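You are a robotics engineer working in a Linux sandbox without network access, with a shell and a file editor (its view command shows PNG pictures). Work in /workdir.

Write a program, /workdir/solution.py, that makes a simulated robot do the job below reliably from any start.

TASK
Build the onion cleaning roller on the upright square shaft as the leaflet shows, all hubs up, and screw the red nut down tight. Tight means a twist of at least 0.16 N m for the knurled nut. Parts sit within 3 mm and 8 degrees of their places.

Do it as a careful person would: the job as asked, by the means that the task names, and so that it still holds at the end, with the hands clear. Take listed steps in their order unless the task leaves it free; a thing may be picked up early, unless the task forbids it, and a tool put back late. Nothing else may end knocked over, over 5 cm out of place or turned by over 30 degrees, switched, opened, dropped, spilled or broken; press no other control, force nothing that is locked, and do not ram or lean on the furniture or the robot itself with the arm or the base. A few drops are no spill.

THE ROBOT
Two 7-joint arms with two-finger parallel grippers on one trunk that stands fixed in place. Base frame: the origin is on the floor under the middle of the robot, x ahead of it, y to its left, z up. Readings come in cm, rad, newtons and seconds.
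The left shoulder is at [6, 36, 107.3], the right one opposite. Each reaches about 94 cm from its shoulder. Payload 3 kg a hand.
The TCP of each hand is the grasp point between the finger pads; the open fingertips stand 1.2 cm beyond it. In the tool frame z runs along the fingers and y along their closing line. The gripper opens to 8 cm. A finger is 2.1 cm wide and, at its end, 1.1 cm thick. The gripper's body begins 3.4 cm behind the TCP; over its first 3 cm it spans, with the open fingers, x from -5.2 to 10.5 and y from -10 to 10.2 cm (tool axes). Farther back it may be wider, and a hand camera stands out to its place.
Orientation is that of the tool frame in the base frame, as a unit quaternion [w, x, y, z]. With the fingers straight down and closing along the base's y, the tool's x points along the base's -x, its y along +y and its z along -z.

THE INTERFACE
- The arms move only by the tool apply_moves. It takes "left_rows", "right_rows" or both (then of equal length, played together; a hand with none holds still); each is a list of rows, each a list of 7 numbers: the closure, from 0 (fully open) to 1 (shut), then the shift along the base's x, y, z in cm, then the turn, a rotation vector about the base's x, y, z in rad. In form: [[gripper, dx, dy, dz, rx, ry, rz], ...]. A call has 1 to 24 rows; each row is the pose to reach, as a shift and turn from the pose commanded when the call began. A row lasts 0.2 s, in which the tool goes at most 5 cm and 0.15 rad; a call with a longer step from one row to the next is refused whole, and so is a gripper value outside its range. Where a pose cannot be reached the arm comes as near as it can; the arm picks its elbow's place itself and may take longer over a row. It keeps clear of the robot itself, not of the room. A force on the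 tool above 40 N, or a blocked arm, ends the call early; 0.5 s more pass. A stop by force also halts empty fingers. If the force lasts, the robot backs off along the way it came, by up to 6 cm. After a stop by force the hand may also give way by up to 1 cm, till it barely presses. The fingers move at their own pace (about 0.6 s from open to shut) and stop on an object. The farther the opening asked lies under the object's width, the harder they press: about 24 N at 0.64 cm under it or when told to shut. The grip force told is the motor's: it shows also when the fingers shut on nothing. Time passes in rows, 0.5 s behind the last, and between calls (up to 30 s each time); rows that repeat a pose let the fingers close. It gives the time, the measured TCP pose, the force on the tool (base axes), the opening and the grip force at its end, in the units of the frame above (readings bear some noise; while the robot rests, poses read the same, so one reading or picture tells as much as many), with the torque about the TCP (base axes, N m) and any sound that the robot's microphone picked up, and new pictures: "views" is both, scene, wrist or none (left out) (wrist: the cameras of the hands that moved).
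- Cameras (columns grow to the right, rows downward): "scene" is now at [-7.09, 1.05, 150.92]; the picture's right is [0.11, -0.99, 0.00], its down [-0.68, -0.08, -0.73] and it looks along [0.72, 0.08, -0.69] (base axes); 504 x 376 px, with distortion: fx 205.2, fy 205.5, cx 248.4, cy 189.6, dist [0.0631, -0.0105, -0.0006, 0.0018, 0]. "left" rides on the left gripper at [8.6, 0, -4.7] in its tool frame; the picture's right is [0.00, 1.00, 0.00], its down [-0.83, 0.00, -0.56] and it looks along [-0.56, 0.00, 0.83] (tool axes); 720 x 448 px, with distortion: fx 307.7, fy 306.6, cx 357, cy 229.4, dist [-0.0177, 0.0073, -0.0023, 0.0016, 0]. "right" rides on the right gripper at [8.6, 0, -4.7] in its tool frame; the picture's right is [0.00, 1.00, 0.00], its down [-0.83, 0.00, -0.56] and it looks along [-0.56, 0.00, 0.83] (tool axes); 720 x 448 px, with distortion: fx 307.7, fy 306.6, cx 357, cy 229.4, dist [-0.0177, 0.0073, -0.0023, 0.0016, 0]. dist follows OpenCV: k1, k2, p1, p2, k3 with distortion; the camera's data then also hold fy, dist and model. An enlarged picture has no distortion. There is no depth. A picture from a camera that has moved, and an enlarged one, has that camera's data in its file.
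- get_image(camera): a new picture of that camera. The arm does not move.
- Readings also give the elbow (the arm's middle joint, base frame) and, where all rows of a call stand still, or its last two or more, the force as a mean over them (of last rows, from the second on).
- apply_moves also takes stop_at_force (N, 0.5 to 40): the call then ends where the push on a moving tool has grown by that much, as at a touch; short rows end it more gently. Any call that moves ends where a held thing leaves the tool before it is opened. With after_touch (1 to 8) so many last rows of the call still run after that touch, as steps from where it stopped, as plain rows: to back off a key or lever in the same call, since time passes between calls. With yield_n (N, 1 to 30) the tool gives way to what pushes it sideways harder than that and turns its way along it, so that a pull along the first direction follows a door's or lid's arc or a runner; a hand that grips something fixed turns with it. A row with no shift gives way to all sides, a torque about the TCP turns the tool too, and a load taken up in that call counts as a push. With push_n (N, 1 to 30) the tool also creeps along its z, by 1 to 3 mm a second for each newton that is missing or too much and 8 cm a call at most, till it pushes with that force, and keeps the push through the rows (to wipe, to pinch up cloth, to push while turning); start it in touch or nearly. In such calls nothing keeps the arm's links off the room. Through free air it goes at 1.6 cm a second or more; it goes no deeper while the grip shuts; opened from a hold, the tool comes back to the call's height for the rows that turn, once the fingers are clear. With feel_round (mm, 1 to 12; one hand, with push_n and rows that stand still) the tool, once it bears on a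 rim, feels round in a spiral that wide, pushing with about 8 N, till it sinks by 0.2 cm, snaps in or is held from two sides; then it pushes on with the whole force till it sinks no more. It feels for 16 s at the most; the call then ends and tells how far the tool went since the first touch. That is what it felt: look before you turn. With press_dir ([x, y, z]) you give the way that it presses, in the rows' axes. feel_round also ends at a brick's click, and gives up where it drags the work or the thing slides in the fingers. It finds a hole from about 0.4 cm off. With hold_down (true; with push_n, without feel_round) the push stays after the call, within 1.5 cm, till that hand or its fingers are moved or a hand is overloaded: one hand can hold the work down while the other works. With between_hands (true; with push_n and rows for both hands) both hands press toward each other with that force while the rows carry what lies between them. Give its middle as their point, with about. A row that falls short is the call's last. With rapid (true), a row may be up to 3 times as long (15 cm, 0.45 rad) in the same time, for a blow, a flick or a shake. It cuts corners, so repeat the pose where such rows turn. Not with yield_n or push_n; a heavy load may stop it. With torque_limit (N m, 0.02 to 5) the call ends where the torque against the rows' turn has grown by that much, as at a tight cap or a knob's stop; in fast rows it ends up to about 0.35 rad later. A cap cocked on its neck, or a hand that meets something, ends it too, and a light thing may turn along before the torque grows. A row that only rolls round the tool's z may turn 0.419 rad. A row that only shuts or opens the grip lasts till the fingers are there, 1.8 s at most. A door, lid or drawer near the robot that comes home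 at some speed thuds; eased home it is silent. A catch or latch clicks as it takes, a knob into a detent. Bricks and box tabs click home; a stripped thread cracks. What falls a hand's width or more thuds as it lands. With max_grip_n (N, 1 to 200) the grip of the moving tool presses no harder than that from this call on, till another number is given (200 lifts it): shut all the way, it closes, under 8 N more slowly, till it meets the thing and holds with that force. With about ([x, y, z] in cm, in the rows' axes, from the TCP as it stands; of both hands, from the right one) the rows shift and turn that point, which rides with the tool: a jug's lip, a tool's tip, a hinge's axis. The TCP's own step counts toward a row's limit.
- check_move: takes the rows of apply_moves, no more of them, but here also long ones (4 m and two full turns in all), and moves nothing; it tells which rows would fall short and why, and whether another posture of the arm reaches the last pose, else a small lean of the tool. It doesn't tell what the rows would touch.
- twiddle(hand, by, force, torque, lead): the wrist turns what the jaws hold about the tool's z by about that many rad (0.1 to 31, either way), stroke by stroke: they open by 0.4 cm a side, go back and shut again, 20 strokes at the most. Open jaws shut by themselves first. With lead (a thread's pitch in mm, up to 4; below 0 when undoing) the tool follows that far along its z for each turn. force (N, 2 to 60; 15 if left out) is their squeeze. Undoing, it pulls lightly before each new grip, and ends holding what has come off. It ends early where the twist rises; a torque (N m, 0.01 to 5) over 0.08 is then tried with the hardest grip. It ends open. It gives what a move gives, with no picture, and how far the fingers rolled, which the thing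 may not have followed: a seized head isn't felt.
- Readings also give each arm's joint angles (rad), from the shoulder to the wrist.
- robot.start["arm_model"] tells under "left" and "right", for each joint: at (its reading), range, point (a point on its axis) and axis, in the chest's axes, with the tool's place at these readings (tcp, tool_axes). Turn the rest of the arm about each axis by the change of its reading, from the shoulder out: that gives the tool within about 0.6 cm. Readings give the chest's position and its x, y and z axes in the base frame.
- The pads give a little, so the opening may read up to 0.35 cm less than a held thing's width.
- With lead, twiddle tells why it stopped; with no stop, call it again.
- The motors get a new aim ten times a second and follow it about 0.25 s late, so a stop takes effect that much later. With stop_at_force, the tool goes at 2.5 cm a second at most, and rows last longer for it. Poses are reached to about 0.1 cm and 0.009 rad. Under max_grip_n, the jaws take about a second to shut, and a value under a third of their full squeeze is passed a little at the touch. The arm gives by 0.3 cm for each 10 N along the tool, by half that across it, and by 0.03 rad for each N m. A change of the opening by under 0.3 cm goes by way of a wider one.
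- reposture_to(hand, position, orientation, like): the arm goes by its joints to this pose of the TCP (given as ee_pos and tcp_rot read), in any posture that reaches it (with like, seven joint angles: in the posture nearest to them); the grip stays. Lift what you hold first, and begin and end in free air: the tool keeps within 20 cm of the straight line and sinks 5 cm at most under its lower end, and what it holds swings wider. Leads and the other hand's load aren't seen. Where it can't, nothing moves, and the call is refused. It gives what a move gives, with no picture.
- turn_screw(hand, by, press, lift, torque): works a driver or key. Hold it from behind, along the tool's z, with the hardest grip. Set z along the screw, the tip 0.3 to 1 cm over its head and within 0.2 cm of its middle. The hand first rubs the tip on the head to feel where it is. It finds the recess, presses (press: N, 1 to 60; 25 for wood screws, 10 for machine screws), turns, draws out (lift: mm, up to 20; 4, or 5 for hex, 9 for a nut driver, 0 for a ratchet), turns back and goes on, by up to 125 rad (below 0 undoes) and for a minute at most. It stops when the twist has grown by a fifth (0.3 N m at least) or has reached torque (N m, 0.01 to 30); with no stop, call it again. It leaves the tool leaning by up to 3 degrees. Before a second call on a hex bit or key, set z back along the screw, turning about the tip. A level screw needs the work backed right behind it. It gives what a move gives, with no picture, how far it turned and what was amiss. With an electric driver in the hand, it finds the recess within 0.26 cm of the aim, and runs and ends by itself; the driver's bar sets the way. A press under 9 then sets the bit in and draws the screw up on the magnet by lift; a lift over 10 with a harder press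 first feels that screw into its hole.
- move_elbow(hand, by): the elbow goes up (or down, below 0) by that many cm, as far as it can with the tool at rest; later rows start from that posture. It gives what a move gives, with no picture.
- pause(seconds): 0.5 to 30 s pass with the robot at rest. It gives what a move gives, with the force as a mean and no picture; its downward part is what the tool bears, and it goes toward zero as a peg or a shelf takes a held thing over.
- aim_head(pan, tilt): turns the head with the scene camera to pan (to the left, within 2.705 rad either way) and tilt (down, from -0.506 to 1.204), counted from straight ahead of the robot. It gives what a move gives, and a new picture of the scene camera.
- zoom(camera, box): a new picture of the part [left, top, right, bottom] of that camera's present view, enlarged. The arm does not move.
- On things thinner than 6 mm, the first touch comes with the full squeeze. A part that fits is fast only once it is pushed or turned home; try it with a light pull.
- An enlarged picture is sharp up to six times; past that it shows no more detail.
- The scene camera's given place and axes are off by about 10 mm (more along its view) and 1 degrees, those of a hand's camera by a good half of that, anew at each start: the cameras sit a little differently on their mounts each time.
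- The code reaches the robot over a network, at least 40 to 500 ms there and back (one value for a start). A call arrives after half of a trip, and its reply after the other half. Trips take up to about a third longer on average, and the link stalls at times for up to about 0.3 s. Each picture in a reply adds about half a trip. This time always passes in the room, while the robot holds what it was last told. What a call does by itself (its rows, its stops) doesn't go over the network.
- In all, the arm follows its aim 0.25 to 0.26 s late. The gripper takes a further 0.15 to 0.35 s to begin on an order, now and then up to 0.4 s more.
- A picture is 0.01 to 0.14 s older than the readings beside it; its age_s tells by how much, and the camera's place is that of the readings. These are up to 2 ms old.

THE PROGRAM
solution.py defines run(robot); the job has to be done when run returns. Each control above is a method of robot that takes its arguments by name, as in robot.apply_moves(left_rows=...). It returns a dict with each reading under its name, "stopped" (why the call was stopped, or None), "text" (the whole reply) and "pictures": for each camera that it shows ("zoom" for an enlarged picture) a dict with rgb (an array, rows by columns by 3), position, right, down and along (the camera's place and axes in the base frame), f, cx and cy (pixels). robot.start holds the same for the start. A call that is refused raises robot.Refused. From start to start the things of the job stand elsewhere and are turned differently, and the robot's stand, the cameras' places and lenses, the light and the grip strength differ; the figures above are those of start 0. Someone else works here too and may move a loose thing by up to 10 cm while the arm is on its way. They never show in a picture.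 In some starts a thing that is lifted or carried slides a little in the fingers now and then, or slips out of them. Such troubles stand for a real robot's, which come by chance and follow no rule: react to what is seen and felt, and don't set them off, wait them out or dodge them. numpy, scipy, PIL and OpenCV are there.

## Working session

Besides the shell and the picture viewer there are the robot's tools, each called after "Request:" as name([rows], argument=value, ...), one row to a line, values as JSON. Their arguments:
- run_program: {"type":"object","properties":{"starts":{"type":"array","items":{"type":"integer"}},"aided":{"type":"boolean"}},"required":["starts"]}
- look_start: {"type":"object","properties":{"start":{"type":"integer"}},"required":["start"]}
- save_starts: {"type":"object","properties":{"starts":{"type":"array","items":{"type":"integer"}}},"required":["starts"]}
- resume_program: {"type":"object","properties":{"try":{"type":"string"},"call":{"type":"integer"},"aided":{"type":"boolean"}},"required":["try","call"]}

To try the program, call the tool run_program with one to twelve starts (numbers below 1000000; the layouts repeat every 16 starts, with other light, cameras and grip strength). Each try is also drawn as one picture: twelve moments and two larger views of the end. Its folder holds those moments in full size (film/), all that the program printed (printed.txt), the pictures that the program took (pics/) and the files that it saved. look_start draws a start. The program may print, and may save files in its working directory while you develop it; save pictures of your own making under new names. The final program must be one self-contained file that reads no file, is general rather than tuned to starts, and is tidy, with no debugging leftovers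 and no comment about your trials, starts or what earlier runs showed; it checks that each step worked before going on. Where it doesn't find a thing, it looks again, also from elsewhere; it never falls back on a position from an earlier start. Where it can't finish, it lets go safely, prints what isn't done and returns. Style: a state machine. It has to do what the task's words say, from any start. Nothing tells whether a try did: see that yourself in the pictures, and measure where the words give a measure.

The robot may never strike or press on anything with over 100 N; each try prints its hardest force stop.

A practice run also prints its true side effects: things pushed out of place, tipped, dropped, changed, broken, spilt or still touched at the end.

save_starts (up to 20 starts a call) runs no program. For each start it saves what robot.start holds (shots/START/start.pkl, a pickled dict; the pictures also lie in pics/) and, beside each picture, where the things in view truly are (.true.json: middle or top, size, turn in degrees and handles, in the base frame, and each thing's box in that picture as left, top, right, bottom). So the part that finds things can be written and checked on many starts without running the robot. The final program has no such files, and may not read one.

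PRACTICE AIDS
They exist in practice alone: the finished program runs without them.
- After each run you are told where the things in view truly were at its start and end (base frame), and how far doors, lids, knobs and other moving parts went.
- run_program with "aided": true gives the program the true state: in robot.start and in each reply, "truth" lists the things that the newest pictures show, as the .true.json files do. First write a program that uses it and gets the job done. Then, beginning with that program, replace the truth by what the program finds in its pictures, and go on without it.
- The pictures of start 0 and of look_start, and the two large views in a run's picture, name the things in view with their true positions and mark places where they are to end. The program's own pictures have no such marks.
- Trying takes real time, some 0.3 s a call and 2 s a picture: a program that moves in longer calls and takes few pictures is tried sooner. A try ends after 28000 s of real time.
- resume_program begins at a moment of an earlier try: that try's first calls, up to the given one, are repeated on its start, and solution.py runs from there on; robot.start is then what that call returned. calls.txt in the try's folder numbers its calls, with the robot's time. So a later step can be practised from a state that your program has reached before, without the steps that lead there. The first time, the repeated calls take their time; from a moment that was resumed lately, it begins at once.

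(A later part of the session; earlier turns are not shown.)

```bash
cd /workdir && cat build.sh && wc -l src/*.py && cat src/10_base.py
```

```text
#!/bin/sh
# build.sh [final]
cd /workdir
python3 - "$1" <<'P'
import sys, glob
s='\n\n'.join(open(f).read().rstrip('\n')+'\n' for f in sorted(glob.glob('src/*.py')))
if sys.argv[1]!='final': s+=open('dev/debug.py').read()
if sys.argv[1] not in ('final',''): s+=open(sys.argv[1]).read()
open('solution.py','w').write(s); compile(s,'solution.py','exec'); print(len(s.splitlines()),'lines')
P
  306 src/10_base.py
  215 src/20_parts.py
  177 src/30_arm.py
  145 src/40_plan.py
   88 src/50_hand.py
  475 src/60_job.py
 1406 total
"""Builds the onion cleaning roller on its shaft and screws the knurled nut down.

The hand cameras are calibrated on the four screws of the shaft's base plate. Each part is
then found, gripped from above, measured in the fingers, threaded on the shaft and let go to
slide home. Lengths are in cm, angles in rad, all in the robot's base frame.
"""
from collections import Counter
from dataclasses import dataclass
from enum import Enum, auto

import cv2
import numpy as np
from scipy.optimize import least_squares
from scipy.spatial.transform import Rotation


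# ----------------------------------------------------------------------------- the kit

@dataclass(frozen=True)
class Kind:
    """A kind of part; heights count from its underside."""
    name: str
    colour: str
    radius: float
    height: float
    grip_radius: float
    shoulder: float     # the fingertips stay above this height
    face: float         # the radius at which its top face shows its colour
    square: bool        # whether its bore is square


BEARING = Kind("ball bearing", "red", 2.1, 1.2, 2.1, 0.0, 1.5, False)
FLANGE = Kind("end flange", "dark", 2.9, 1.3, 1.5, 0.33, 1.3, True)
BLUE = Kind("blue star", "blue", 4.1, 1.8, 1.6, 0.8, 1.3, True)
YELLOW = Kind("yellow star", "yellow", 4.1, 1.8, 1.6, 0.8, 1.3, True)
SPACER = Kind("white spacer", "pale", 1.5, 1.1, 1.5, 0.0, 1.3, False)
PULLEY = Kind("drive pulley", "yellow", 2.6, 1.6, 2.6, 0.0, 1.9, True)
NUT = Kind("knurled nut", "red", 1.6, 1.6, 1.6, 0.3, 1.0, False)
KINDS = (BEARING, FLANGE, BLUE, YELLOW, SPACER, PULLEY, NUT)
STEPS = (BEARING, FLANGE, BLUE, SPACER, YELLOW, SPACER, BLUE, SPACER, YELLOW, SPACER, BLUE,
         FLANGE, BEARING, SPACER, PULLEY, NUT)

# The base plate and its shaft; heights count from the table.
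PLATE_HALF, PLATE_TOP = 5.4, 1.0
SCREW_HALF, SCREW_TOP = 4.2, 1.25
SEAT, SQUARE_TOP, STUD_TOP = 2.4, 22.9, 24.9
THREAD_PITCH_MM, TWIST = 1.25, 0.26
CORNERS = np.array([[1, 1, 0], [-1, 1, 0], [-1, -1, 0], [1, -1, 0]], float)

# The leaflet's board, and its drawings as (across, up the board, +1 yellow or -1 blue).
BOARD_WIDTH, BOARD_LENGTH, BOARD_LEAN = 42.0, 30.4, np.radians(30)
DRAWINGS = ((-16.2, 4.5, 1), (14.0, 4.0, 1), (12.1, 4.0, -1), (15.9, 4.0, -1), (-16.3, 8.5, 1),
            (-8.1, 10.7, -1), (-8.1, 8.4, 1), (-0.2, 8.4, -1), (-16.2, 17.4, 1), (-16.2, 14.9, -1),
            (-8.2, 15.3, 1), (-0.1, 17.4, -1), (-0.1, 15.0, 1), (7.9, 15.3, -1), (15.9, 17.4, 1),
            (15.9, 14.9, -1), (7.9, 24.0, -1), (15.9, 21.7, -1))

# The gripper, in its tool frame.
FINGERTIP, FINGER_HALF, PALM, OPENING = 1.2, 1.05, 3.4, 8.0
CAMERA_PLACE = np.array([8.58, 0.0, -4.66])
CAMERA_AXES = np.array([[0, 1, 0], [-0.8267, 0, -0.5626], [-0.5626, 0, 0.8267]]).T
DOWN = np.diag([-1.0, 1.0, -1.0])
UP = np.array([0.0, 0.0, 1.0])
HANDS = ("left", "right")


# ----------------------------------------------------------------------------- geometry

def turn(vector):
    """Rotation matrices of rotation vectors."""
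    vector = np.asarray(vector, float)
    flat = Rotation.from_rotvec(vector.reshape(-1, 3)).as_matrix()
    return flat.reshape(vector.shape[:-1] + (3, 3))


def turn_z(angle):
    return turn(np.multiply.outer(angle, UP))


def rotation_vector(matrix):
    flat = Rotation.from_matrix(matrix.reshape(-1, 3, 3)).as_rotvec()
    return flat.reshape(matrix.shape[:-2] + (3,))


def wrap(angle, period=2 * np.pi):
    return (angle + period / 2) % period - period / 2


def tool_axes(pose):
    """Tool axes of poses (x, y, z, yaw, roll, lean); a positive lean raises the camera."""
    angles = np.asarray(pose, float)[..., 3:]
    flat = Rotation.from_euler("ZXY", angles.reshape(-1, 3)).as_matrix() @ DOWN
    return flat.reshape(angles.shape[:-1] + (3, 3))


def pose_of(position, axes):
    return np.r_[position, Rotation.from_matrix(axes @ DOWN).as_euler("ZXY")]


def raised(pose, by):
    return pose + np.r_[0, 0, by, 0, 0, 0]


def apart(poses, others):
    """How far poses lie apart, with a turn counted as the arc that it sweeps at 8 cm."""
    return np.linalg.norm((poses - others) * [1, 1, 1, 8, 8, 8], axis=-1)


def level_grid(centre, half, step):
    """Points of a level square, rows along x and columns along y."""
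    ticks = np.arange(-round(half / step), round(half / step) + 1) * step
    x, y = np.meshgrid(ticks, ticks, indexing="ij")
    return np.asarray(centre, float) + np.stack([x, y, 0 * x], -1)


def ramp(value, low, high):
    return np.clip((value - low) / (high - low), 0, 1).astype(np.float32)


def ring_mean(image, inner, outer, step):
    """The mean of a map over a ring round each of its points."""
    reach = int(outer / step) + 1
    radius = np.hypot(*np.mgrid[-reach:reach + 1, -reach:reach + 1]) * step
    kernel = ramp(radius, inner - step / 2, inner + step / 2) * ramp(radius, outer + step / 2,
                                                                     outer - step / 2)
    return cv2.filter2D(image, -1, kernel / kernel.sum(), borderType=cv2.BORDER_CONSTANT)


def peak(score):
    return np.unravel_index(np.argmax(score), score.shape)


# ----------------------------------------------------------------------------- pictures

class View:
    """A picture with its camera; mount is the camera's shift and turn from its given place."""

    def __init__(self, picture, mount=np.zeros(6)):
        self.picture = picture
        self.log = np.log(np.asarray(picture["rgb"], np.float32) + 10)
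        axes = np.array([picture["right"], picture["down"], picture["along"]], float).T
        self.given_axes = Rotation.from_matrix(axes).as_matrix()
        self.given_place = np.array(picture["position"], float)
        self.focal = np.array([picture["f"], picture.get("fy", picture["f"])], float)
        self.middle = np.array([picture["cx"], picture["cy"]], float)
        self.size = np.array(self.log.shape[1::-1])
        self.remount(mount)

    def remount(self, mount):
        self.place = self.given_place + self.given_axes @ mount[:3]
        self.axes = self.given_axes @ turn(mount[3:])

    def tool(self):
        """The TCP and the tool's axes of the hand that took the picture."""
        axes = Rotation.from_matrix(self.given_axes @ CAMERA_AXES.T).as_matrix()
        return self.given_place - axes @ CAMERA_PLACE, axes

    def fingers(self, opening):
        """The pixels that the hand's own fingers cover."""
        tcp, axes = self.tool()
        mask = np.zeros(self.log.shape[:2], np.uint8)
        profile = ((-0.05, 1.3), (1.3, 1.3), (3.0, -3.0), (0.1, -3.0))
        for side in (-1, 1):
            corners = np.array([(x, side * (opening / 2 + y), z) for x in (-1.1, 1.1) for y, z in profile])
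            pixels = self.project(tcp + corners @ axes.T).astype(np.int32)
            cv2.fillConvexPoly(mask, cv2.convexHull(pixels), 1)
        return mask > 0

    def project(self, points):
        local = (points - self.place) @ self.axes
        flat = np.clip(local[..., :2] / np.maximum(local[..., 2:], 1e-3), -1.7, 1.7)
        if self.picture.get("dist") is not None:
            k1, k2, p1, p2, k3 = self.picture["dist"]
            x, y = flat[..., 0], flat[..., 1]
            r = x * x + y * y
            gain = 1 + r * (k1 + r * (k2 + r * k3))
            flat = np.stack([x * gain + 2 * p1 * x * y + p2 * (r + 2 * x * x),
                             y * gain + p1 * (r + 2 * y * y) + 2 * p2 * x * y], -1)
        return flat * self.focal + self.middle

    def shows(self, points):
        pixel = self.project(points)
        return np.all((pixel >= 1) & (pixel <= self.size - 2), -1)

    def sample(self, points, image=None):
        """The picture's log colours, or a map of the same size, at a 2-D array of points."""
        pixel = self.project(points).astype(np.float32)
        return cv2.remap(self.log if image is None else image, pixel, None, cv2.INTER_LINEAR)

    def tint(self, window):
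        """Log colours against the median of their surroundings."""
        rgb = np.ascontiguousarray(self.picture["rgb"], np.uint8)
        return self.log - np.log(cv2.medianBlur(rgb, window | 1).astype(np.float32) + 10)


def tealness(tint):
    red, green, blue = np.moveaxis(tint, -1, 0)
    return ramp(green - red, 0.12, 0.24) * ramp(np.abs(blue - green - 0.05), 0.3, 0.18)


def yellowness(tint):
    return (tint[..., 0] + tint[..., 1]) / 2 - tint[..., 2]


def find_plate(views):
    """The rough middle of the teal base plate's top, or None."""
    step, best, found = 0.5, 0.6, None
    maps = [tealness(view.tint(view.size[0] // 5)) for view in views]
    for height in np.arange(56.0, 96.0, 2.0):
        grid = level_grid([55, 0, height], 75, step)
        score = 0
        for view, teal in zip(views, maps):
            flat = view.sample(grid, teal)
            score = score + np.maximum(ring_mean(flat, 3.2, 5.2, step) - ring_mean(flat, 8, 10, step)
                                       - ring_mean(flat, 0, 2.3, step) / 2 - 0.3, 0)
        if score.max() > best:
            best, found = score.max(), grid[peak(score)]
    return found


def find_screws(view, middle):
    """Pixels of the base plate's screws, each with its direction from the plate's middle."""
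    step = 0.035
    grid = level_grid(middle, 9.5, step)
    flat, shown = view.sample(grid), view.shows(grid)
    rim = shown & (np.abs(grid - middle).max(-1) > 7)
    if rim.sum() < 2000:
        return []
    teal = (tealness(cv2.GaussianBlur(flat, (0, 0), 2) - np.median(flat[rim], 0)) > 0.5) & shown
    teal = cv2.morphologyEx(teal.astype(np.uint8), cv2.MORPH_OPEN, np.ones((11, 11), np.uint8))
    count, labels, stats, _ = cv2.connectedComponentsWithStats(teal)
    large = [k for k in range(1, count) if stats[k, cv2.CC_STAT_AREA] * step ** 2 > 12]
    if not large:
        return []
    box = cv2.minAreaRect(np.argwhere(np.isin(labels, large)).astype(np.float32))
    if max(abs(side * step / (2 * PLATE_HALF) - 1) for side in box[1]) > 0.2:
        return []
    grey = flat.mean(-1)
    socket = ring_mean(grey, 0.3, 0.46, step) - ring_mean(grey, 0, 0.22, step)
    screws = []
    for corner in cv2.boxPoints(box):
        arm = corner - box[0]
        row, column = np.round(box[0] + arm * SCREW_HALF / PLATE_HALF).astype(int) - 14
        window = socket[max(row, 0):row + 29, max(column, 0):column + 29]
        if window.shape != (29, 29) or window.max() < 0.15:
            continue
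        weight = np.maximum(window - 0.7 * window.max(), 0)
        spot = np.einsum("ij,ijk->k", weight, grid[row:row + 29, column:column + 29]) / weight.sum()
        around = teal[max(row - 8, 0):row + 37, max(column - 8, 0):column + 37].mean()
        if around > 0.25 and max(abs(i - 14) for i in peak(window)) < 12:
            screws.append((np.arctan2(arm[1], arm[0]), view.project(spot)))
    return screws


def calibrate(sightings, middle):
    """Fits a camera's mount to its (view, screws) of the plate.

    Returns the mount, the middle of the screws, the plate's yaw and the misfit in pixels.
    """
    yaw = wrap(sightings[0][1][0][0] - np.pi / 4, np.pi / 2)

    def misfit(guess):
        errors = []
        for view, screws in sightings:
            view.remount(guess[:6])
            index = [round((angle - yaw - np.pi / 4) / (np.pi / 2)) % 4 for angle, _ in screws]
            points = guess[6:9] + (CORNERS[index] * SCREW_HALF) @ turn_z(guess[9]).T
            error = view.project(points) - [pixel for _, pixel in screws]
            errors.extend((error - 0.8 * error.mean(0)).ravel())    # the arm's own error is common
        return np.r_[errors, guess[:3] * 0.15, guess[3:6] * 5]

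    first = least_squares(misfit, np.r_[np.zeros(6), middle, yaw])
    fit = least_squares(misfit, first.x, loss="cauchy", f_scale=0.4)
    return fit.x[:6], fit.x[6:9], fit.x[9], np.median(np.abs(fit.fun[:-6]))


def board_points(board, across, up):
    """Points on the leaflet's board; board is the middle of its foot and the yaw it leans to."""
    back = np.array([np.cos(board[3]), np.sin(board[3]), 0])
    slope = back * np.sin(BOARD_LEAN) + UP * np.cos(BOARD_LEAN)
    return board[:3] + np.multiply.outer(across, np.cross(back, UP)) + np.multiply.outer(up, slope)


def find_board(views, foot, near=None):
    """Where the leaflet stands, by the blue and yellow of its drawings; near is an earlier guess."""
    maps = [np.clip(cv2.GaussianBlur(yellowness(view.tint(41)), (0, 0), 1.5), -0.2, 0.2) / 0.2
            for view in views]
    if near is None:
        step, grid, yaws = 0.5, level_grid(foot, 70, 0.5), np.radians(np.arange(0, 360, 1.5))
    else:
        step, grid = 0.25, level_grid(np.r_[near[:2], foot[2]], 30, 0.25)
        yaws = near[3] + np.radians(np.arange(-6, 6.1, 0.75))
    layers = {}
    for _, up, _ in DRAWINGS:
        points = grid + UP * up * np.cos(BOARD_LEAN)
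        layers[up] = (sum(view.sample(points, tint) for view, tint in zip(views, maps))
                      / np.maximum(sum(view.shows(points) for view in views), 2)).astype(np.float32)
    best, found = 0.2 * len(DRAWINGS), near
    for yaw in yaws:
        score = 0
        for across, up, sign in DRAWINGS:
            shift = board_points(np.r_[0, 0, 0, yaw], across, up) / step
            warp = np.array([[1, 0, -shift[1]], [0, 1, -shift[0]]])
            score = score + sign * cv2.warpAffine(layers[up], warp, grid.shape[:2])
        if score.max() > best:
            best, found = score.max(), np.r_[grid[peak(score)], yaw]
    return found
```

```bash
cd /workdir && cat src/20_parts.py src/30_arm.py
```

```text
# ----------------------------------------------------------------------------- finding parts

@dataclass(eq=False)
class Part:
    """A loose part; place is the middle of its underside."""
    kind: Kind
    place: np.ndarray
    score: float = 0.0
    axes: np.ndarray = None


def colour_maps(tint):
    """How much each point has each colour of the kit, from its log colours against the table's."""
    bright, yellow = tint.mean(-1), yellowness(tint)
    red = tint[..., 0] - tint[..., 1]
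    plain = ramp(np.abs(yellow), 0.3, 0.15) * ramp(np.abs(red), 0.22, 0.12)
    return {
        "blue": ramp(-yellow, 0.25, 0.5),
        "yellow": ramp(yellow, 0.3, 0.55) * ramp(red / np.maximum(yellow, 0.1), 0.9, 0.6),
        "red": ramp(red, 0.15, 0.35) * ramp(red / np.maximum(yellow, 0.1), 0.7, 1.1),
        "dark": ramp(-bright, 0.3, 0.55) * ramp(np.abs(yellow), 0.4, 0.25) * ramp(red, 0.3, 0.2),
        "pale": plain * ramp(bright, -0.55, -0.35),
    }


def table_colour(view, centre):
    """The table's log colour round a point, or the picture's own where that is out of view."""
    points = level_grid(centre, 13, 0.5)
    colours = view.sample(points)[view.shows(points) & (np.abs(points - centre).max(-1) > 6.2)]
    if len(colours) < 40:
        colours = view.log[::4, ::4].reshape(-1, 3)
    return np.median(colours[colours.mean(1) >= np.percentile(colours.mean(1), 40)], 0)


def part_scores(tint, shown, step):
    """For each kind, a map of how well a part with its middle at each point fits the colours."""
    maps = {name: value * shown for name, value in colour_maps(tint).items()}

    def mean(name, inner, outer):
        return ring_mean(maps[name], inner, outer, step)

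    def alone(radius):
        return ramp(mean("pale", radius + 0.7, radius + 1.4), 0.3, 0.6)

    def star(colour):
        arms = mean(colour, 2.9, 3.7)
        return ((mean(colour, 1.1, 2.3) - mean(colour, 4.6, 5.4) - mean(colour, 0, 0.4) / 8)
                * ramp(arms, 0.12, 0.25) * ramp(arms, 0.95, 0.8) * alone(4.1))

    bright = tint.mean(-1)
    sectors = []
    for angle in np.arange(12) * np.pi / 6:
        def shifted(radius):
            warp = np.array([[1, 0, radius * np.cos(angle) / step],
                             [0, 1, radius * np.sin(angle) / step]])
            return cv2.warpAffine(bright, warp, bright.shape[::-1])
        sectors.append(shifted(1.25) - (shifted(0.6) + shifted(2.0)) / 2)
    white_ring = np.sort(sectors, 0)[1:7].mean(0)
    return {
        BLUE: star("blue"),
        YELLOW: star("yellow"),
        PULLEY: (mean("yellow", 1.2, 2.4) - 2.5 * mean("yellow", 3.1, 3.9)) * alone(2.6),
        FLANGE: (mean("dark", 0, 2.7) - mean("dark", 3.3, 4.0)) * alone(2.9),
        NUT: (mean("red", 0.55, 1.3) - 2 * mean("red", 1.9, 2.6)) * alone(1.6),
        BEARING: 1.2 * (mean("red", 1.35, 1.7) - 1.5 * mean("red", 0, 1.0)
                        - mean("red", 2.3, 3.0)) * alone(2.1),
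        SPACER: (white_ring / (np.abs(white_ring) + 0.06) * alone(1.5)
                 * ramp(mean("pale", 1.05, 1.45), 0.6, 0.9)),
    }


def find_parts(view, room, centre, half, opening):
    """The loose parts that a picture shows on the table within half of centre."""
    step = 0.15
    grid = level_grid(np.r_[centre[:2], room.table + 1.2], half + 6, step)
    tint = view.sample(grid) - table_colour(view, room.inward(centre, 5))
    shown = (view.shows(grid) & ~room.hidden(view.place, grid)
             & (view.sample(grid, np.uint8(view.fingers(opening))) == 0))
    inside = np.abs(grid - centre)[..., :2].max(-1) < half
    found = []
    for kind, score in part_scores(tint, shown, step).items():
        score = score * inside
        for _ in range(8):
            index = peak(score)
            if score[index] < 0.62:
                break
            found.append(Part(kind, np.r_[grid[index][:2], room.table], score[index]))
            score = score * (np.linalg.norm(grid - grid[index], axis=-1) > 1.6 * kind.radius)
    return distinct(found)


def distinct(parts, older=()):
    """The best of each group of sightings that would overlap; older ones give way to all others."""
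    kept = []
    for part in [*sorted(parts, key=lambda part: -part.score), *older]:
        if all(np.linalg.norm(part.place - other.place) > 0.6 * (part.kind.radius + other.kind.radius)
               for other in kept):
            kept.append(part)
    return kept


def colour_share(view, room, kind, place):
    """How much of the near side of its top face has the part's colour, were it at this place."""
    toward = view.place - place
    angles = np.arctan2(toward[1], toward[0]) + np.linspace(-1.6, 1.6, 21)
    ring = place + np.c_[kind.face * np.cos(angles), kind.face * np.sin(angles), kind.height + 0 * angles]
    tint = view.sample(ring[None]) - table_colour(view, room.foot)
    return colour_maps(tint)[kind.colour].mean()


# ----------------------------------------------------------------------------- measuring parts

STAR_ARM = np.array([(0.92, -1.76), (1.68, -2.15), (2.61, -2.40), (3.46, -2.27), (3.65, -2.07),
                     (3.61, -1.85), (2.77, -1.60), (2.22, -1.30), (1.80, -0.91)])


def edge(corners, height, face, hole=False, spacing=0.22):
    """Rows of point, tangent, face normal and wall normal along an anticlockwise level outline."""
    rows = []
    for start, end in zip(corners[:-1], corners[1:]):
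        length = np.linalg.norm(end - start)
        along = (end - start) / length
        wall = np.zeros(2) if hole else np.array([along[1], -along[0]])
        count = max(1, round(length / spacing))
        for share in (np.arange(count) + 0.5) / count:
            rows.append([np.r_[start + share * (end - start), height], np.r_[along, 0],
                         face * UP, np.r_[wall, 0]])
    return rows


def circle(radius, height, face, hole=False):
    angles = np.linspace(0, 2 * np.pi, 41)
    return edge(radius * np.c_[np.cos(angles), np.sin(angles)], height, face, hole, spacing=9)


def square_hole(height):
    corners = CORNERS[[0, 1, 2, 3, 0], :2] * 0.765
    return edge(corners, height, 1, True, 0.11) + edge(corners, 0, -1, True, 0.11)


def star_edges():
    rows = square_hole(1.8) + circle(1.575, 1.8, 1)
    for angle in np.arange(8) * np.pi / 4:
        arm = STAR_ARM @ turn_z(angle)[:2, :2].T
        rows += edge(arm, 0.8, 1, spacing=0.5) + edge(arm, 0, -1, spacing=0.5)
    return rows


OUTLINES = {kind: np.array(rows, np.float32) for kind, rows in {
    BEARING: (circle(2.02, 1.2, 1) + circle(2.04, 0, -1) + circle(1.75, 1.2, 1, True)
              + circle(1.26, 1.2, 1, True) + circle(1.04, 1.2, 1, True)),
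    FLANGE: square_hole(1.3) + circle(1.5, 1.3, 1) + circle(2.88, 0.33, 1) + circle(2.87, 0, -1),
    BLUE: star_edges(),
    YELLOW: star_edges(),
    SPACER: circle(1.46, 1.1, 1) + circle(1.45, 0, -1) + circle(1.04, 1.1, 1, True),
    PULLEY: square_hole(1.6) + circle(2.56, 1.6, 1) + circle(2.55, 0, -1),
    NUT: circle(1.49, 1.6, 1) + circle(1.48, 0.5, -1) + circle(0.42, 1.6, 1, True),
}.items()}


def edge_map(view, blur, hidden):
    """The picture's edge tensor at a blur in pixels, scaled to steps of log colour."""
    smooth = cv2.GaussianBlur(view.log, (0, 0), blur)
    scale = np.hypot(blur, 1.2) * 2.5 / 8
    across, down = (cv2.Sobel(smooth, -1, *order) * scale for order in ((1, 0), (0, 1)))
    tensor = np.stack([(across * across - down * down).mean(-1), (2 * across * down).mean(-1)], -1)
    return (tensor * (~hidden)[..., None]).astype(np.float32)


def edge_scores(view, tensor, kind, places, axes):
    """How well the outline lies on the picture's edges, for many poses of a part."""
    eye = np.einsum("nji,nj->ni", axes, view.place - places).astype(np.float32)
    point, tangent, face, wall = np.moveaxis(OUTLINES[kind], 1, 0)
    visible = np.zeros((len(places), len(point)), bool)
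    for normal in (face, wall):
        visible |= eye @ normal.T > np.sum(point * normal, -1) + 0.1
    to_world = np.swapaxes(axes, 1, 2)
    pixel = view.project(point @ to_world + places[:, None])
    along = view.project((point + 0.02 * tangent) @ to_world + places[:, None]) - pixel
    along /= np.linalg.norm(along, axis=-1, keepdims=True) + 1e-9
    value = cv2.remap(tensor, pixel.astype(np.float32), None, cv2.INTER_LINEAR)
    step = np.sqrt(np.maximum(value[..., 0] * (along[..., 1] ** 2 - along[..., 0] ** 2)
                              - value[..., 1] * 2 * along[..., 0] * along[..., 1], 0))
    return np.sum(step / (step + 0.12) * visible, 1) / np.maximum(visible.sum(1), 1)


def fit_part(view, kind, place, axes, spread, frame=np.eye(3), hidden=None):
    """Finds a part's pose near a guess by laying its outline on the picture's edges.

    spread bounds the shifts along the frame's axes, the tilts about its x and y and the spin
    about the part's own axis. Returns the middle of its underside, its axes and the score.
    """
    random = np.random.default_rng(0)
    spread = np.asarray(spread, float) * np.r_[np.ones(5), kind.square]
    hidden = np.zeros(view.log.shape[:2], bool) if hidden is None else hidden
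    pixels_per_cm = view.focal[0] / np.linalg.norm(view.place - place)
    middle = place + axes[:, 2] * kind.height / 2

    def poses(guesses):
        turned = turn(guesses[:, 3:5] @ frame[:, :2].T) @ axes @ turn_z(guesses[:, 5])
        return middle + guesses[:, :3] @ frame.T - turned[:, :, 2] * kind.height / 2, turned

    guesses = random.uniform(-1, 1, (4000, 6)) * spread
    for blur in (0.1, 0.08, 0.06, 0.045, 0.035, 0.028, 0.022, 0.018, 0.015, 0.015, 0.015, 0.015):
        tensor = edge_map(view, max(blur * pixels_per_cm, 0.7), hidden)
        scores = edge_scores(view, tensor, kind, *poses(guesses))
        best = guesses[np.argsort(-scores)[:40]]
        pick = random.integers(0, 40, (3, 500))
        jitter = random.normal(0, blur, (500, 6)) * [0.5, 0.5, 0.5, 0.25, 0.25, 0.3]
        stride = (best[pick[1]] - best[pick[2]]) * random.uniform(0, 0.7, (500, 1))
        guesses = np.r_[best, best[pick[0] // 2] + stride + jitter]
        guesses[:, :5] = np.clip(guesses[:, :5], -spread[:5], spread[:5])
        guesses[:, 5] *= kind.square
    places, turned = poses(best[:1])
    return places[0], turned[0], scores.max()
# ----------------------------------------------------------------------------- the room and the arms

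def box_distance(points, half):
    """Distance from points, given in a box's own frame, to the box."""
    beyond = np.abs(points) - half
    return np.linalg.norm(np.maximum(beyond, 0), axis=-1) + np.minimum(beyond.max(-1), 0)


def post_distance(points, foot, radius, height):
    """Distance from points to an upright cylinder."""
    local = points - foot
    return box_distance(np.stack([np.hypot(local[..., 0], local[..., 1]), local[..., 2]], -1),
                        np.array([radius, height]))


class Room:
    """What is known of the table: the shaft with its stack, the leaflet and the loose parts."""

    def __init__(self, foot, board):
        self.foot = foot
        self.yaw = 0.0
        self.board = board
        self.stack = SEAT
        self.stack_radius = 2.9
        self.parts = []

    @property
    def table(self):
        return self.foot[2]

    @property
    def back(self):
        """The level direction from the table's front to its back."""
        return np.array([np.cos(self.board[3]), np.sin(self.board[3]), 0])

    @property
    def middle(self):
        return self.foot + 8 * self.back

    def inward(self, point, by):
        """A point moved toward the table's middle."""
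        offset = self.middle - point
        return point + offset * by / max(np.linalg.norm(offset), by)

    def on_shaft(self, height):
        return self.foot + UP * height

    def board_frame(self):
        origin = board_points(self.board, 0.0, 0.0)
        across, up = (board_points(self.board, *unit) - origin for unit in np.eye(2))
        return origin + up * BOARD_LENGTH / 2, np.c_[across, up, np.cross(across, up)]

    def fixture_distance(self, points):
        """Distance from points to the shaft and what is on it."""
        return np.minimum(post_distance(points, self.foot, 1.0, STUD_TOP),
                          post_distance(points, self.foot, self.stack_radius, self.stack))

    def board_distance(self, points):
        """Distance from points to the leaflet, and to the wall taken to stand close behind it."""
        middle, axes = self.board_frame()
        half = np.array([BOARD_WIDTH / 2, BOARD_LENGTH / 2, 0.3])
        behind = (points - self.board[:3]) @ self.back
        return np.minimum(box_distance((points - middle) @ axes + [0, 0, 0.3], half), 20 - behind)

    def clutter_distance(self, points, but=None):
        """Distance from points to the base plate and the loose parts."""
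        distance = box_distance((points - self.foot) @ turn_z(self.yaw),
                                np.array([PLATE_HALF, PLATE_HALF, SCREW_TOP]))
        for part in self.parts:
            if part is not but:
                distance = np.minimum(distance, post_distance(points, part.place, part.kind.radius,
                                                              part.kind.height))
        return distance

    def is_free(self, places, part):
        """Whether the part could lie at all these places with room round it."""
        places = places + UP * 0.5
        distance = np.minimum(self.clutter_distance(places, part), self.board_distance(places))
        return distance.min() > part.kind.radius + 0.5

    def hidden(self, eye, points):
        """Which points near the table lie on the base plate, or behind the leaflet or the stack."""
        covered = np.abs((points - self.foot) @ turn_z(self.yaw))[..., :2].max(-1) < 2.5
        middle, axes = self.board_frame()
        start, end = (eye - middle) @ axes, (points - middle) @ axes
        share = start[2] / np.where(start[2] == end[..., 2], 1e-9, start[2] - end[..., 2])
        crossing = start[:2] + share[..., None] * (end[..., :2] - start[:2])
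        covered |= ((share > 0) & (share < 1.03)
                    & np.all(np.abs(crossing) < [BOARD_WIDTH / 2, BOARD_LENGTH / 2 + 0.5], -1))
        for height in np.arange(SEAT, min(STUD_TOP + 0.5, eye[2] - self.table - 1), 0.7):
            share = (self.table + height - eye[2]) / (points[..., 2:] - eye[2])
            crossing = eye + share * (points - eye) - self.foot
            radius = self.stack_radius + 0.3 if height < self.stack else 1.0
            covered |= np.hypot(crossing[..., 0], crossing[..., 1]) < radius
        return covered


# Balls (x, y, z, radius) that cover the hand, in the tool frame.
HAND_BALLS = np.array(
    [(0, y, z, 2.2) for y in np.linspace(-8.3, 8.3, 9) for z in (-5.2, -7.8, -10.4)]
    + [(-4, y, z, 1.9) for y in (-1, 1) for z in (-4.8, -7)]
    + [(9, 0, -5.6, 2.3), (6, 0, -7.2, 1.2), (4, 0, -8.2, 1.2), (0, 0, -13, 5), (0, 6, -12.5, 3.2),
       (0, -6, -12.5, 3.2), (0, 0, -19.7, 6), (0, 0, -23.7, 6)], float)
# Balls (along the wrist's axis, along the forearm, radius) that cover the forearm, from the wrist.
FOREARM_BALLS = np.array([(0, 0, 5.5), (4, 0, 5.5), (7.5, 0, 5.5), (9.5, -5, 4), (9, -8, 4),
                          (8.5, -11, 4), (8, -14, 4.2), (5, -18, 5), (0, -22, 6), (0, -28, 6)], float)


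def finger_balls(opening):
    """Balls that cover both fingers."""
    one = [(x, 0.55, z, 0.55) for x in (-0.6, 0, 0.6) for z in (0.65, -0.2)]
    one += [(0, 1.0, -1.3, 1.2), (0, 1.5, -2.6, 1.4)]
    return np.array([(x, side * (y + opening / 2), z, r) for x, y, z, r in one for side in (-1, 1)])


def part_balls(kind, place, axes):
    """Balls that cover a part with this pose."""
    angles = np.arange(8) * np.pi / 4
    ring = np.c_[np.cos(angles), np.sin(angles), 0 * angles] * (kind.radius - 0.9)
    return np.c_[place + (ring + UP * kind.height / 2) @ axes.T, np.full(8, 1.0)]


class Arm:
    """One arm's kinematics, for many postures at a time."""

    def __init__(self, start, hand):
        model = start["arm_model"][hand]
        chest, origin = np.array(start["chest axes"]).T, np.array(start["chest position"])
        self.inward = 1.0 if hand == "right" else -1.0
        self.zero, self.limits = np.array(model["at"]), np.array(model["range"])
        self.points = np.array(model["point"]) @ chest.T + origin
        self.axes = np.array(model["axis"]) @ chest.T
        self.axes /= np.linalg.norm(self.axes, axis=1, keepdims=True)
        self.tcp = chest @ model["tcp"] + origin
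        self.tool = Rotation.from_matrix(chest @ np.array(model["tool_axes"]).T).as_matrix()
        self.shoulder = self.points[1]

    def forward(self, joints):
        """The TCP, the tool's axes, and each joint's point and axis."""
        turns = turn(self.axes * (joints - self.zero)[..., None])
        rotation, shift = np.tile(np.eye(3), (len(joints), 1, 1)), np.zeros((len(joints), 3))
        points, axes = [], []
        for index, (point, axis) in enumerate(zip(self.points, self.axes)):
            points.append(rotation @ point + shift)
            axes.append(rotation @ axis)
            rotation = rotation @ turns[:, index]
            shift = points[-1] - rotation @ point
        return rotation @ self.tcp + shift, rotation @ self.tool, np.stack(points, 1), np.stack(axes, 1)

    def toward(self, joints, poses):
        """The least joint motion toward poses, as the arm itself moves."""
        tcp, tool, points, axes = self.forward(joints)
        jacobian = np.concatenate([np.cross(axes, tcp[:, None] - points) / 100, axes], -1)
        error = np.c_[(poses[:, :3] - tcp) / 100,
                      rotation_vector(tool_axes(poses) @ np.swapaxes(tool, 1, 2))]
        normal = np.swapaxes(jacobian, 1, 2) @ jacobian + 1e-5 * np.eye(6)
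        change = (jacobian @ np.linalg.solve(normal, error[..., None]))[..., 0]
        return joints + change / np.maximum(np.abs(change).max(1, keepdims=True) / 0.4, 1)

    def balls(self, joints, in_hand):
        """Centres and radii of the balls that cover the arm; in_hand come first."""
        tcp, tool, points, axes = self.forward(joints)
        hand = np.r_[in_hand, HAND_BALLS]
        forearm = points[:, 4] - points[:, 3]
        along = axes[:, 4] * np.sign(np.sum(axes[:, 4] * forearm, -1, keepdims=True))
        centres = [tcp[:, None] + hand[:, :3] @ np.swapaxes(tool, 1, 2),
                   points[:, 4, None] + FOREARM_BALLS[:, :1] * self.inward * axes[:, 5, None]
                   + FOREARM_BALLS[:, 1:2] * along[:, None],
                   points[:, 3, None] + np.array([[-6], [0], [6]]) * axes[:, 3, None]]
        return np.concatenate(centres, 1), np.r_[hand[:, 3], FOREARM_BALLS[:, 2], 6.5, 6.5, 6.5]

    def slack(self, joints, poses):
        """How far the postures are from the joints' ends and from a stretched arm, in rad."""
        tcp = self.forward(joints)[0]
        ends = np.minimum(joints - self.limits[:, 0], self.limits[:, 1] - joints).min(1)
        reached = np.linalg.norm(tcp - poses[:, :3], axis=1) < 0.8
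        return np.where(reached, np.minimum(ends - 0.12, joints[:, 3] - 0.62), -1.0)
```

```bash
cd /workdir && cat src/40_plan.py src/50_hand.py
```

```text
# ----------------------------------------------------------------------------- planning

TRAVEL = STUD_TOP + 5.5     # the TCP's height over the table when it crosses the shaft
HOVER = 7.0                 # how far the hand stands off a part while it looks at it
FINGER_GAP = 0.7            # between each open finger and the part
LEANS = (0.0, 0.15, 0.3, 0.45, 0.6, 0.75)


def leg(start, end, stride, swing):
    """Evenly spaced poses from start, left out, to end, with steps of at most stride and swing."""
    change = end - start
    yaw, roll, lean = np.moveaxis(np.abs(change[..., 3:]), -1, 0)
    steps = max(np.linalg.norm(change[..., :3], axis=-1).max() / stride,
                np.hypot(yaw + lean, roll).max() / swing, 1)
    return [start + change * share for share in np.linspace(0, 1, int(np.ceil(steps)) + 1)[1:]]


def backed_off(poses, by):
    """Poses drawn back along the tool's own axis."""
    shift = tool_axes(poses)[..., 2] * by
    return poses - np.concatenate([shift, 0 * shift], -1)


def aloft(poses, height):
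    """Poses lifted straight up to a height, where they lie under it."""
    lifted = np.array(poses, float)
    lifted[..., 2] = np.maximum(lifted[..., 2], height)
    return lifted


def grip_poses(kind, place, yaws, leans):
    """Poses that hold a part by the fingertips, with their lowest corners just over its shoulder."""
    poses = np.c_[np.zeros((len(yaws), 3)), yaws, 0 * yaws, leans]
    across = -0.9 * leans
    height = kind.shoulder + 0.2 + (FINGER_HALF - np.abs(across)) * np.abs(np.sin(leans))
    tip = np.c_[across, 0 * across, FINGERTIP + 0 * across]
    poses[:, :3] = place + np.outer(height, UP) - np.einsum("nij,nj->ni", tool_axes(poses), tip)
    return poses


def drag_point(part, direction):
    """Where a fingertip draws a part along: on a star's foremost arm, else in the bore."""
    if part.kind not in (BLUE, YELLOW):
        return part.place + UP * (part.kind.height - 0.4)
    arms = turn_z(np.arange(8) * np.pi / 4) @ [2.85, -2.0, part.kind.shoulder - 0.2] @ part.axes.T
    return part.place + arms[np.argmax(arms @ direction)]


def touch_poses(point, yaws, leans, sides):
    """Poses that set the edge of one open finger on a point."""
    poses = np.c_[np.zeros((len(yaws), 3)), yaws, 0 * yaws, leans]
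    tip = np.c_[0.15 - FINGER_HALF + 0 * sides, sides * (OPENING / 2 + 0.55), FINGERTIP + 0 * sides]
    poses[:, :3] = point - np.einsum("nij,nj->ni", tool_axes(poses), tip)
    return poses


def viewpoints(points, yaws, tilts, aims, heights):
    """Poses whose camera, at heights over the points, sees them along aims in its own frame."""
    tools = turn(tilts) @ turn_z(yaws) @ DOWN
    rays = np.einsum("nij,nj->ni", tools @ CAMERA_AXES, aims)
    places = points + rays * (heights / np.minimum(rays[:, 2], -0.1))[:, None] - tools @ CAMERA_PLACE
    poses = np.c_[places, Rotation.from_matrix(tools @ DOWN).as_euler("ZXY")]
    poses[:, 3] = yaws + wrap(poses[:, 3] - yaws)
    return poses


def information(poses, points):
    """What seeing the points from each pose tells of the camera's mount and of their own place."""
    tools = tool_axes(poses)
    axes = tools @ CAMERA_AXES
    local = (points - (poses[:, :3] + tools @ CAMERA_PLACE)[:, None]) @ axes
    square = np.sum(local ** 2, -1)[..., None, None]
    across = (np.eye(3) - local[..., None] * local[..., None, :] / square) / np.sqrt(square)
    slopes = np.concatenate([across, np.cross(across, local[..., None, :]) / 10,
                             across @ np.swapaxes(axes, 1, 2)[:, None]], -1)
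    return np.einsum("npij,npik->njk", slopes, slopes) / 3e-4 ** 2


def combinations(*choices):
    return tuple(grid.ravel() for grid in np.meshgrid(*choices))


class Rehearsal:
    """Plays many ways of one arm in thought, and drops those that are tight or out of reach."""

    def __init__(self, hand, room, idle, costs, board_gap):
        self.arm, self.room, self.idle, self.board_gap = hand.arm, room, idle, board_gap
        self.costs = np.array(costs, float)
        self.alive = np.arange(len(self.costs))
        self.joints = np.tile(hand.joints, (len(self.costs), 1))
        self.ways = [np.tile(hand.pose, (len(self.costs), 1))]
        self.least = np.full(len(self.costs), 1.5)
        self.floors = None

    def clearance(self, joints, in_hand, part, on_shaft):
        """The least room to spare round the arm; part is the one that it may touch."""
        centres, radii = self.arm.balls(joints, in_hand)
        room, bulk = self.room, np.arange(len(radii)) >= len(in_hand)
        height = centres[..., 2] - room.table
        spare = np.minimum(room.board_distance(centres) - self.board_gap, np.where(bulk, height - 1.0, np.inf))
        spare = np.minimum(spare, np.linalg.norm(centres - self.idle, axis=-1) - 17)
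        if not on_shaft:
            spare = np.minimum(spare, room.fixture_distance(centres) - 0.8)
        low = height - radii < 4
        spare[low] = np.minimum(spare[low], room.clutter_distance(centres[low], part) - 0.25)
        return (spare - radii).min(1)

    def margins(self, joints, poses, *what):
        return np.c_[self.clearance(joints, *what), 6 * self.arm.slack(joints, poses)]

    def go(self, poses, in_hand, part=None, on_shaft=False):
        """Adds a straight leg to each way; no way may get tighter than the arm stands now."""
        start, end = self.ways[-1], np.broadcast_to(poses, self.ways[-1].shape)
        self.ways.append(end)
        if not len(self.alive) or np.abs(end - start).max() < 1e-6:
            return self
        what = in_hand, part, on_shaft
        if self.floors is None:
            self.floors = np.minimum(self.margins(self.joints[:1], start[:1], *what) - 0.1, 0)
        for step in leg(start, end, 3.5, 0.25):
            before, target = self.joints[self.alive], step[self.alive]
            joints = self.arm.toward(self.arm.toward(before, target), target)
            margins = self.margins(joints, target, *what)
            self.joints[self.alive] = joints
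            self.costs[self.alive] += 0.15 * np.linalg.norm(joints - before, axis=1)
            self.least[self.alive] = np.minimum(self.least[self.alive], margins.min(1))
            self.alive = self.alive[np.all(margins > self.floors, 1)]
            if not len(self.alive):
                break
        return self

    def travel(self, poses, in_hand, part=None):
        """Adds a way to poses: straight where they are near, else over the shaft's height."""
        start, height = self.ways[-1], self.room.table + TRAVEL
        near = (apart(poses, start) < 5)[:, None]
        self.go(np.where(near, start, aloft(start, height)), in_hand, part)
        self.go(np.where(near, start, aloft(poses, height)), in_hand, part)
        return self.go(poses, in_hand, part)

    def best(self):
        """The waypoints of the cheapest way, or None."""
        if not len(self.alive):
            return None
        index = self.alive[np.argmin((self.costs - self.least)[self.alive])]
        return [poses[index] for poses in self.ways[1:]]
# ----------------------------------------------------------------------------- one hand

class Hand:
    """Moves one hand and takes its pictures."""

    def __init__(self, robot, name):
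        self.robot, self.name = robot, name
        self.arm = Arm(robot.start, name)
        self.mount = np.zeros(6)
        self.shaft = None       # the shaft's foot and yaw as this hand's camera measured them
        self.closure = 0.0
        self.pose = np.zeros(6)     # as commanded
        self.read(robot.start)
        self.reset()

    def read(self, reply):
        w, x, y, z = reply[f"{self.name}_tcp_rot"]
        self.measured = pose_of(reply[f"{self.name}_ee_pos"], Rotation.from_quat([x, y, z, w]).as_matrix())
        self.measured[3] = self.pose[3] + wrap(self.measured[3] - self.pose[3])
        self.joints = np.array(reply[f"{self.name}_joint angles"], float)
        self.opening = reply[f"{self.name}_gripper_width"]

    def reset(self):
        """Takes the measured pose for the commanded one."""
        self.pose, self.readings = self.measured, 1

    def yaws(self, step):
        """Yaws that span the range of the wrist's last joint."""
        sense = np.sign(self.arm.forward(self.joints[None])[3][0, 6, 2])
        middle = round(sense * (self.arm.limits[6].mean() - self.joints[6]) / step)
        return self.pose[3] + step * (middle + np.arange(-round(3.6 / step), round(3.6 / step) + 1))

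    def play(self, poses, **options):
        """Plays poses as rows; tells whether the last one was reached."""
        poses, start = np.array(poses), self.pose
        turns = rotation_vector(tool_axes(poses) @ tool_axes(start).T)
        rows = np.c_[np.full(len(poses), self.closure), poses[:, :3] - start[:3], turns]
        reply = self.robot.apply_moves(**{f"{self.name}_rows": rows.tolist()}, **options)
        self.pose = poses[-1]
        self.read(reply)
        reached = not reply["stopped"] and apart(self.measured, self.pose) < 0.8
        if reached:     # the mean of the arm's small errors corrects what is taken to be commanded
            self.readings = min(self.readings + 1, 8)
            self.pose = self.pose + (self.measured - self.pose) / self.readings
        else:
            self.reset()
        if "row's line" in (reply["stopped"] or ""):
            line = poses[-1] - start
            self.pose = start + line * ((self.measured - start)[:3] @ line[:3]) / (line[:3] @ line[:3])
        return reached

    def follow(self, waypoints, stride=4.0, **options):
        """Goes through the waypoints in straight legs; tells whether it got to the last one."""
        left = [pose for pose, before in zip(waypoints, [self.pose, *waypoints])
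                if apart(pose, before) > 0.05]
        while left:
            poses = []
            while left and len(poses) < 20:
                steps = leg(poses[-1] if poses else self.pose, left[0], stride, 0.135)
                if len(poses) + len(steps) <= 20:
                    steps.append(left.pop(0))
                poses = (poses + steps)[:20]
            poses += poses[-1:] * (0 if left or options else 2)     # lets the arm come to rest
            if not self.play(poses, **options):
                return False
        return True

    def aim_fingers(self, opening):
        """Sets the opening for the moves that follow."""
        self.closure = float(np.clip(1 - opening / OPENING, 0, 1))

    def set_fingers(self, opening):
        self.aim_fingers(opening)
        return self.play([self.pose])

    def look(self):
        return View(self.robot.get_image(camera=self.name)["pictures"][self.name], self.mount)

    def look_close(self, point, span):
        """An enlarged picture that shows span cm, top to bottom, round a point."""
        lens = self.robot.start["pictures"][self.name]
        size = np.array(np.shape(lens["rgb"])[1::-1])
        local = ((point - self.measured[:3]) @ tool_axes(self.measured) - CAMERA_PLACE) @ CAMERA_AXES
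        local = (local - self.mount[:3]) @ turn(self.mount[3:])
        half = np.clip(span / 2 * lens["f"] / local[2], 38, size[1] / 2 - 2) * np.array([1.6, 1])
        middle = np.clip(local[:2] / local[2] * lens["f"] + [lens["cx"], lens["cy"]], half, size - half)
        box = np.r_[middle - half, middle + half].tolist()
        return View(self.robot.zoom(camera=self.name, box=box)["pictures"]["zoom"], self.mount)
```

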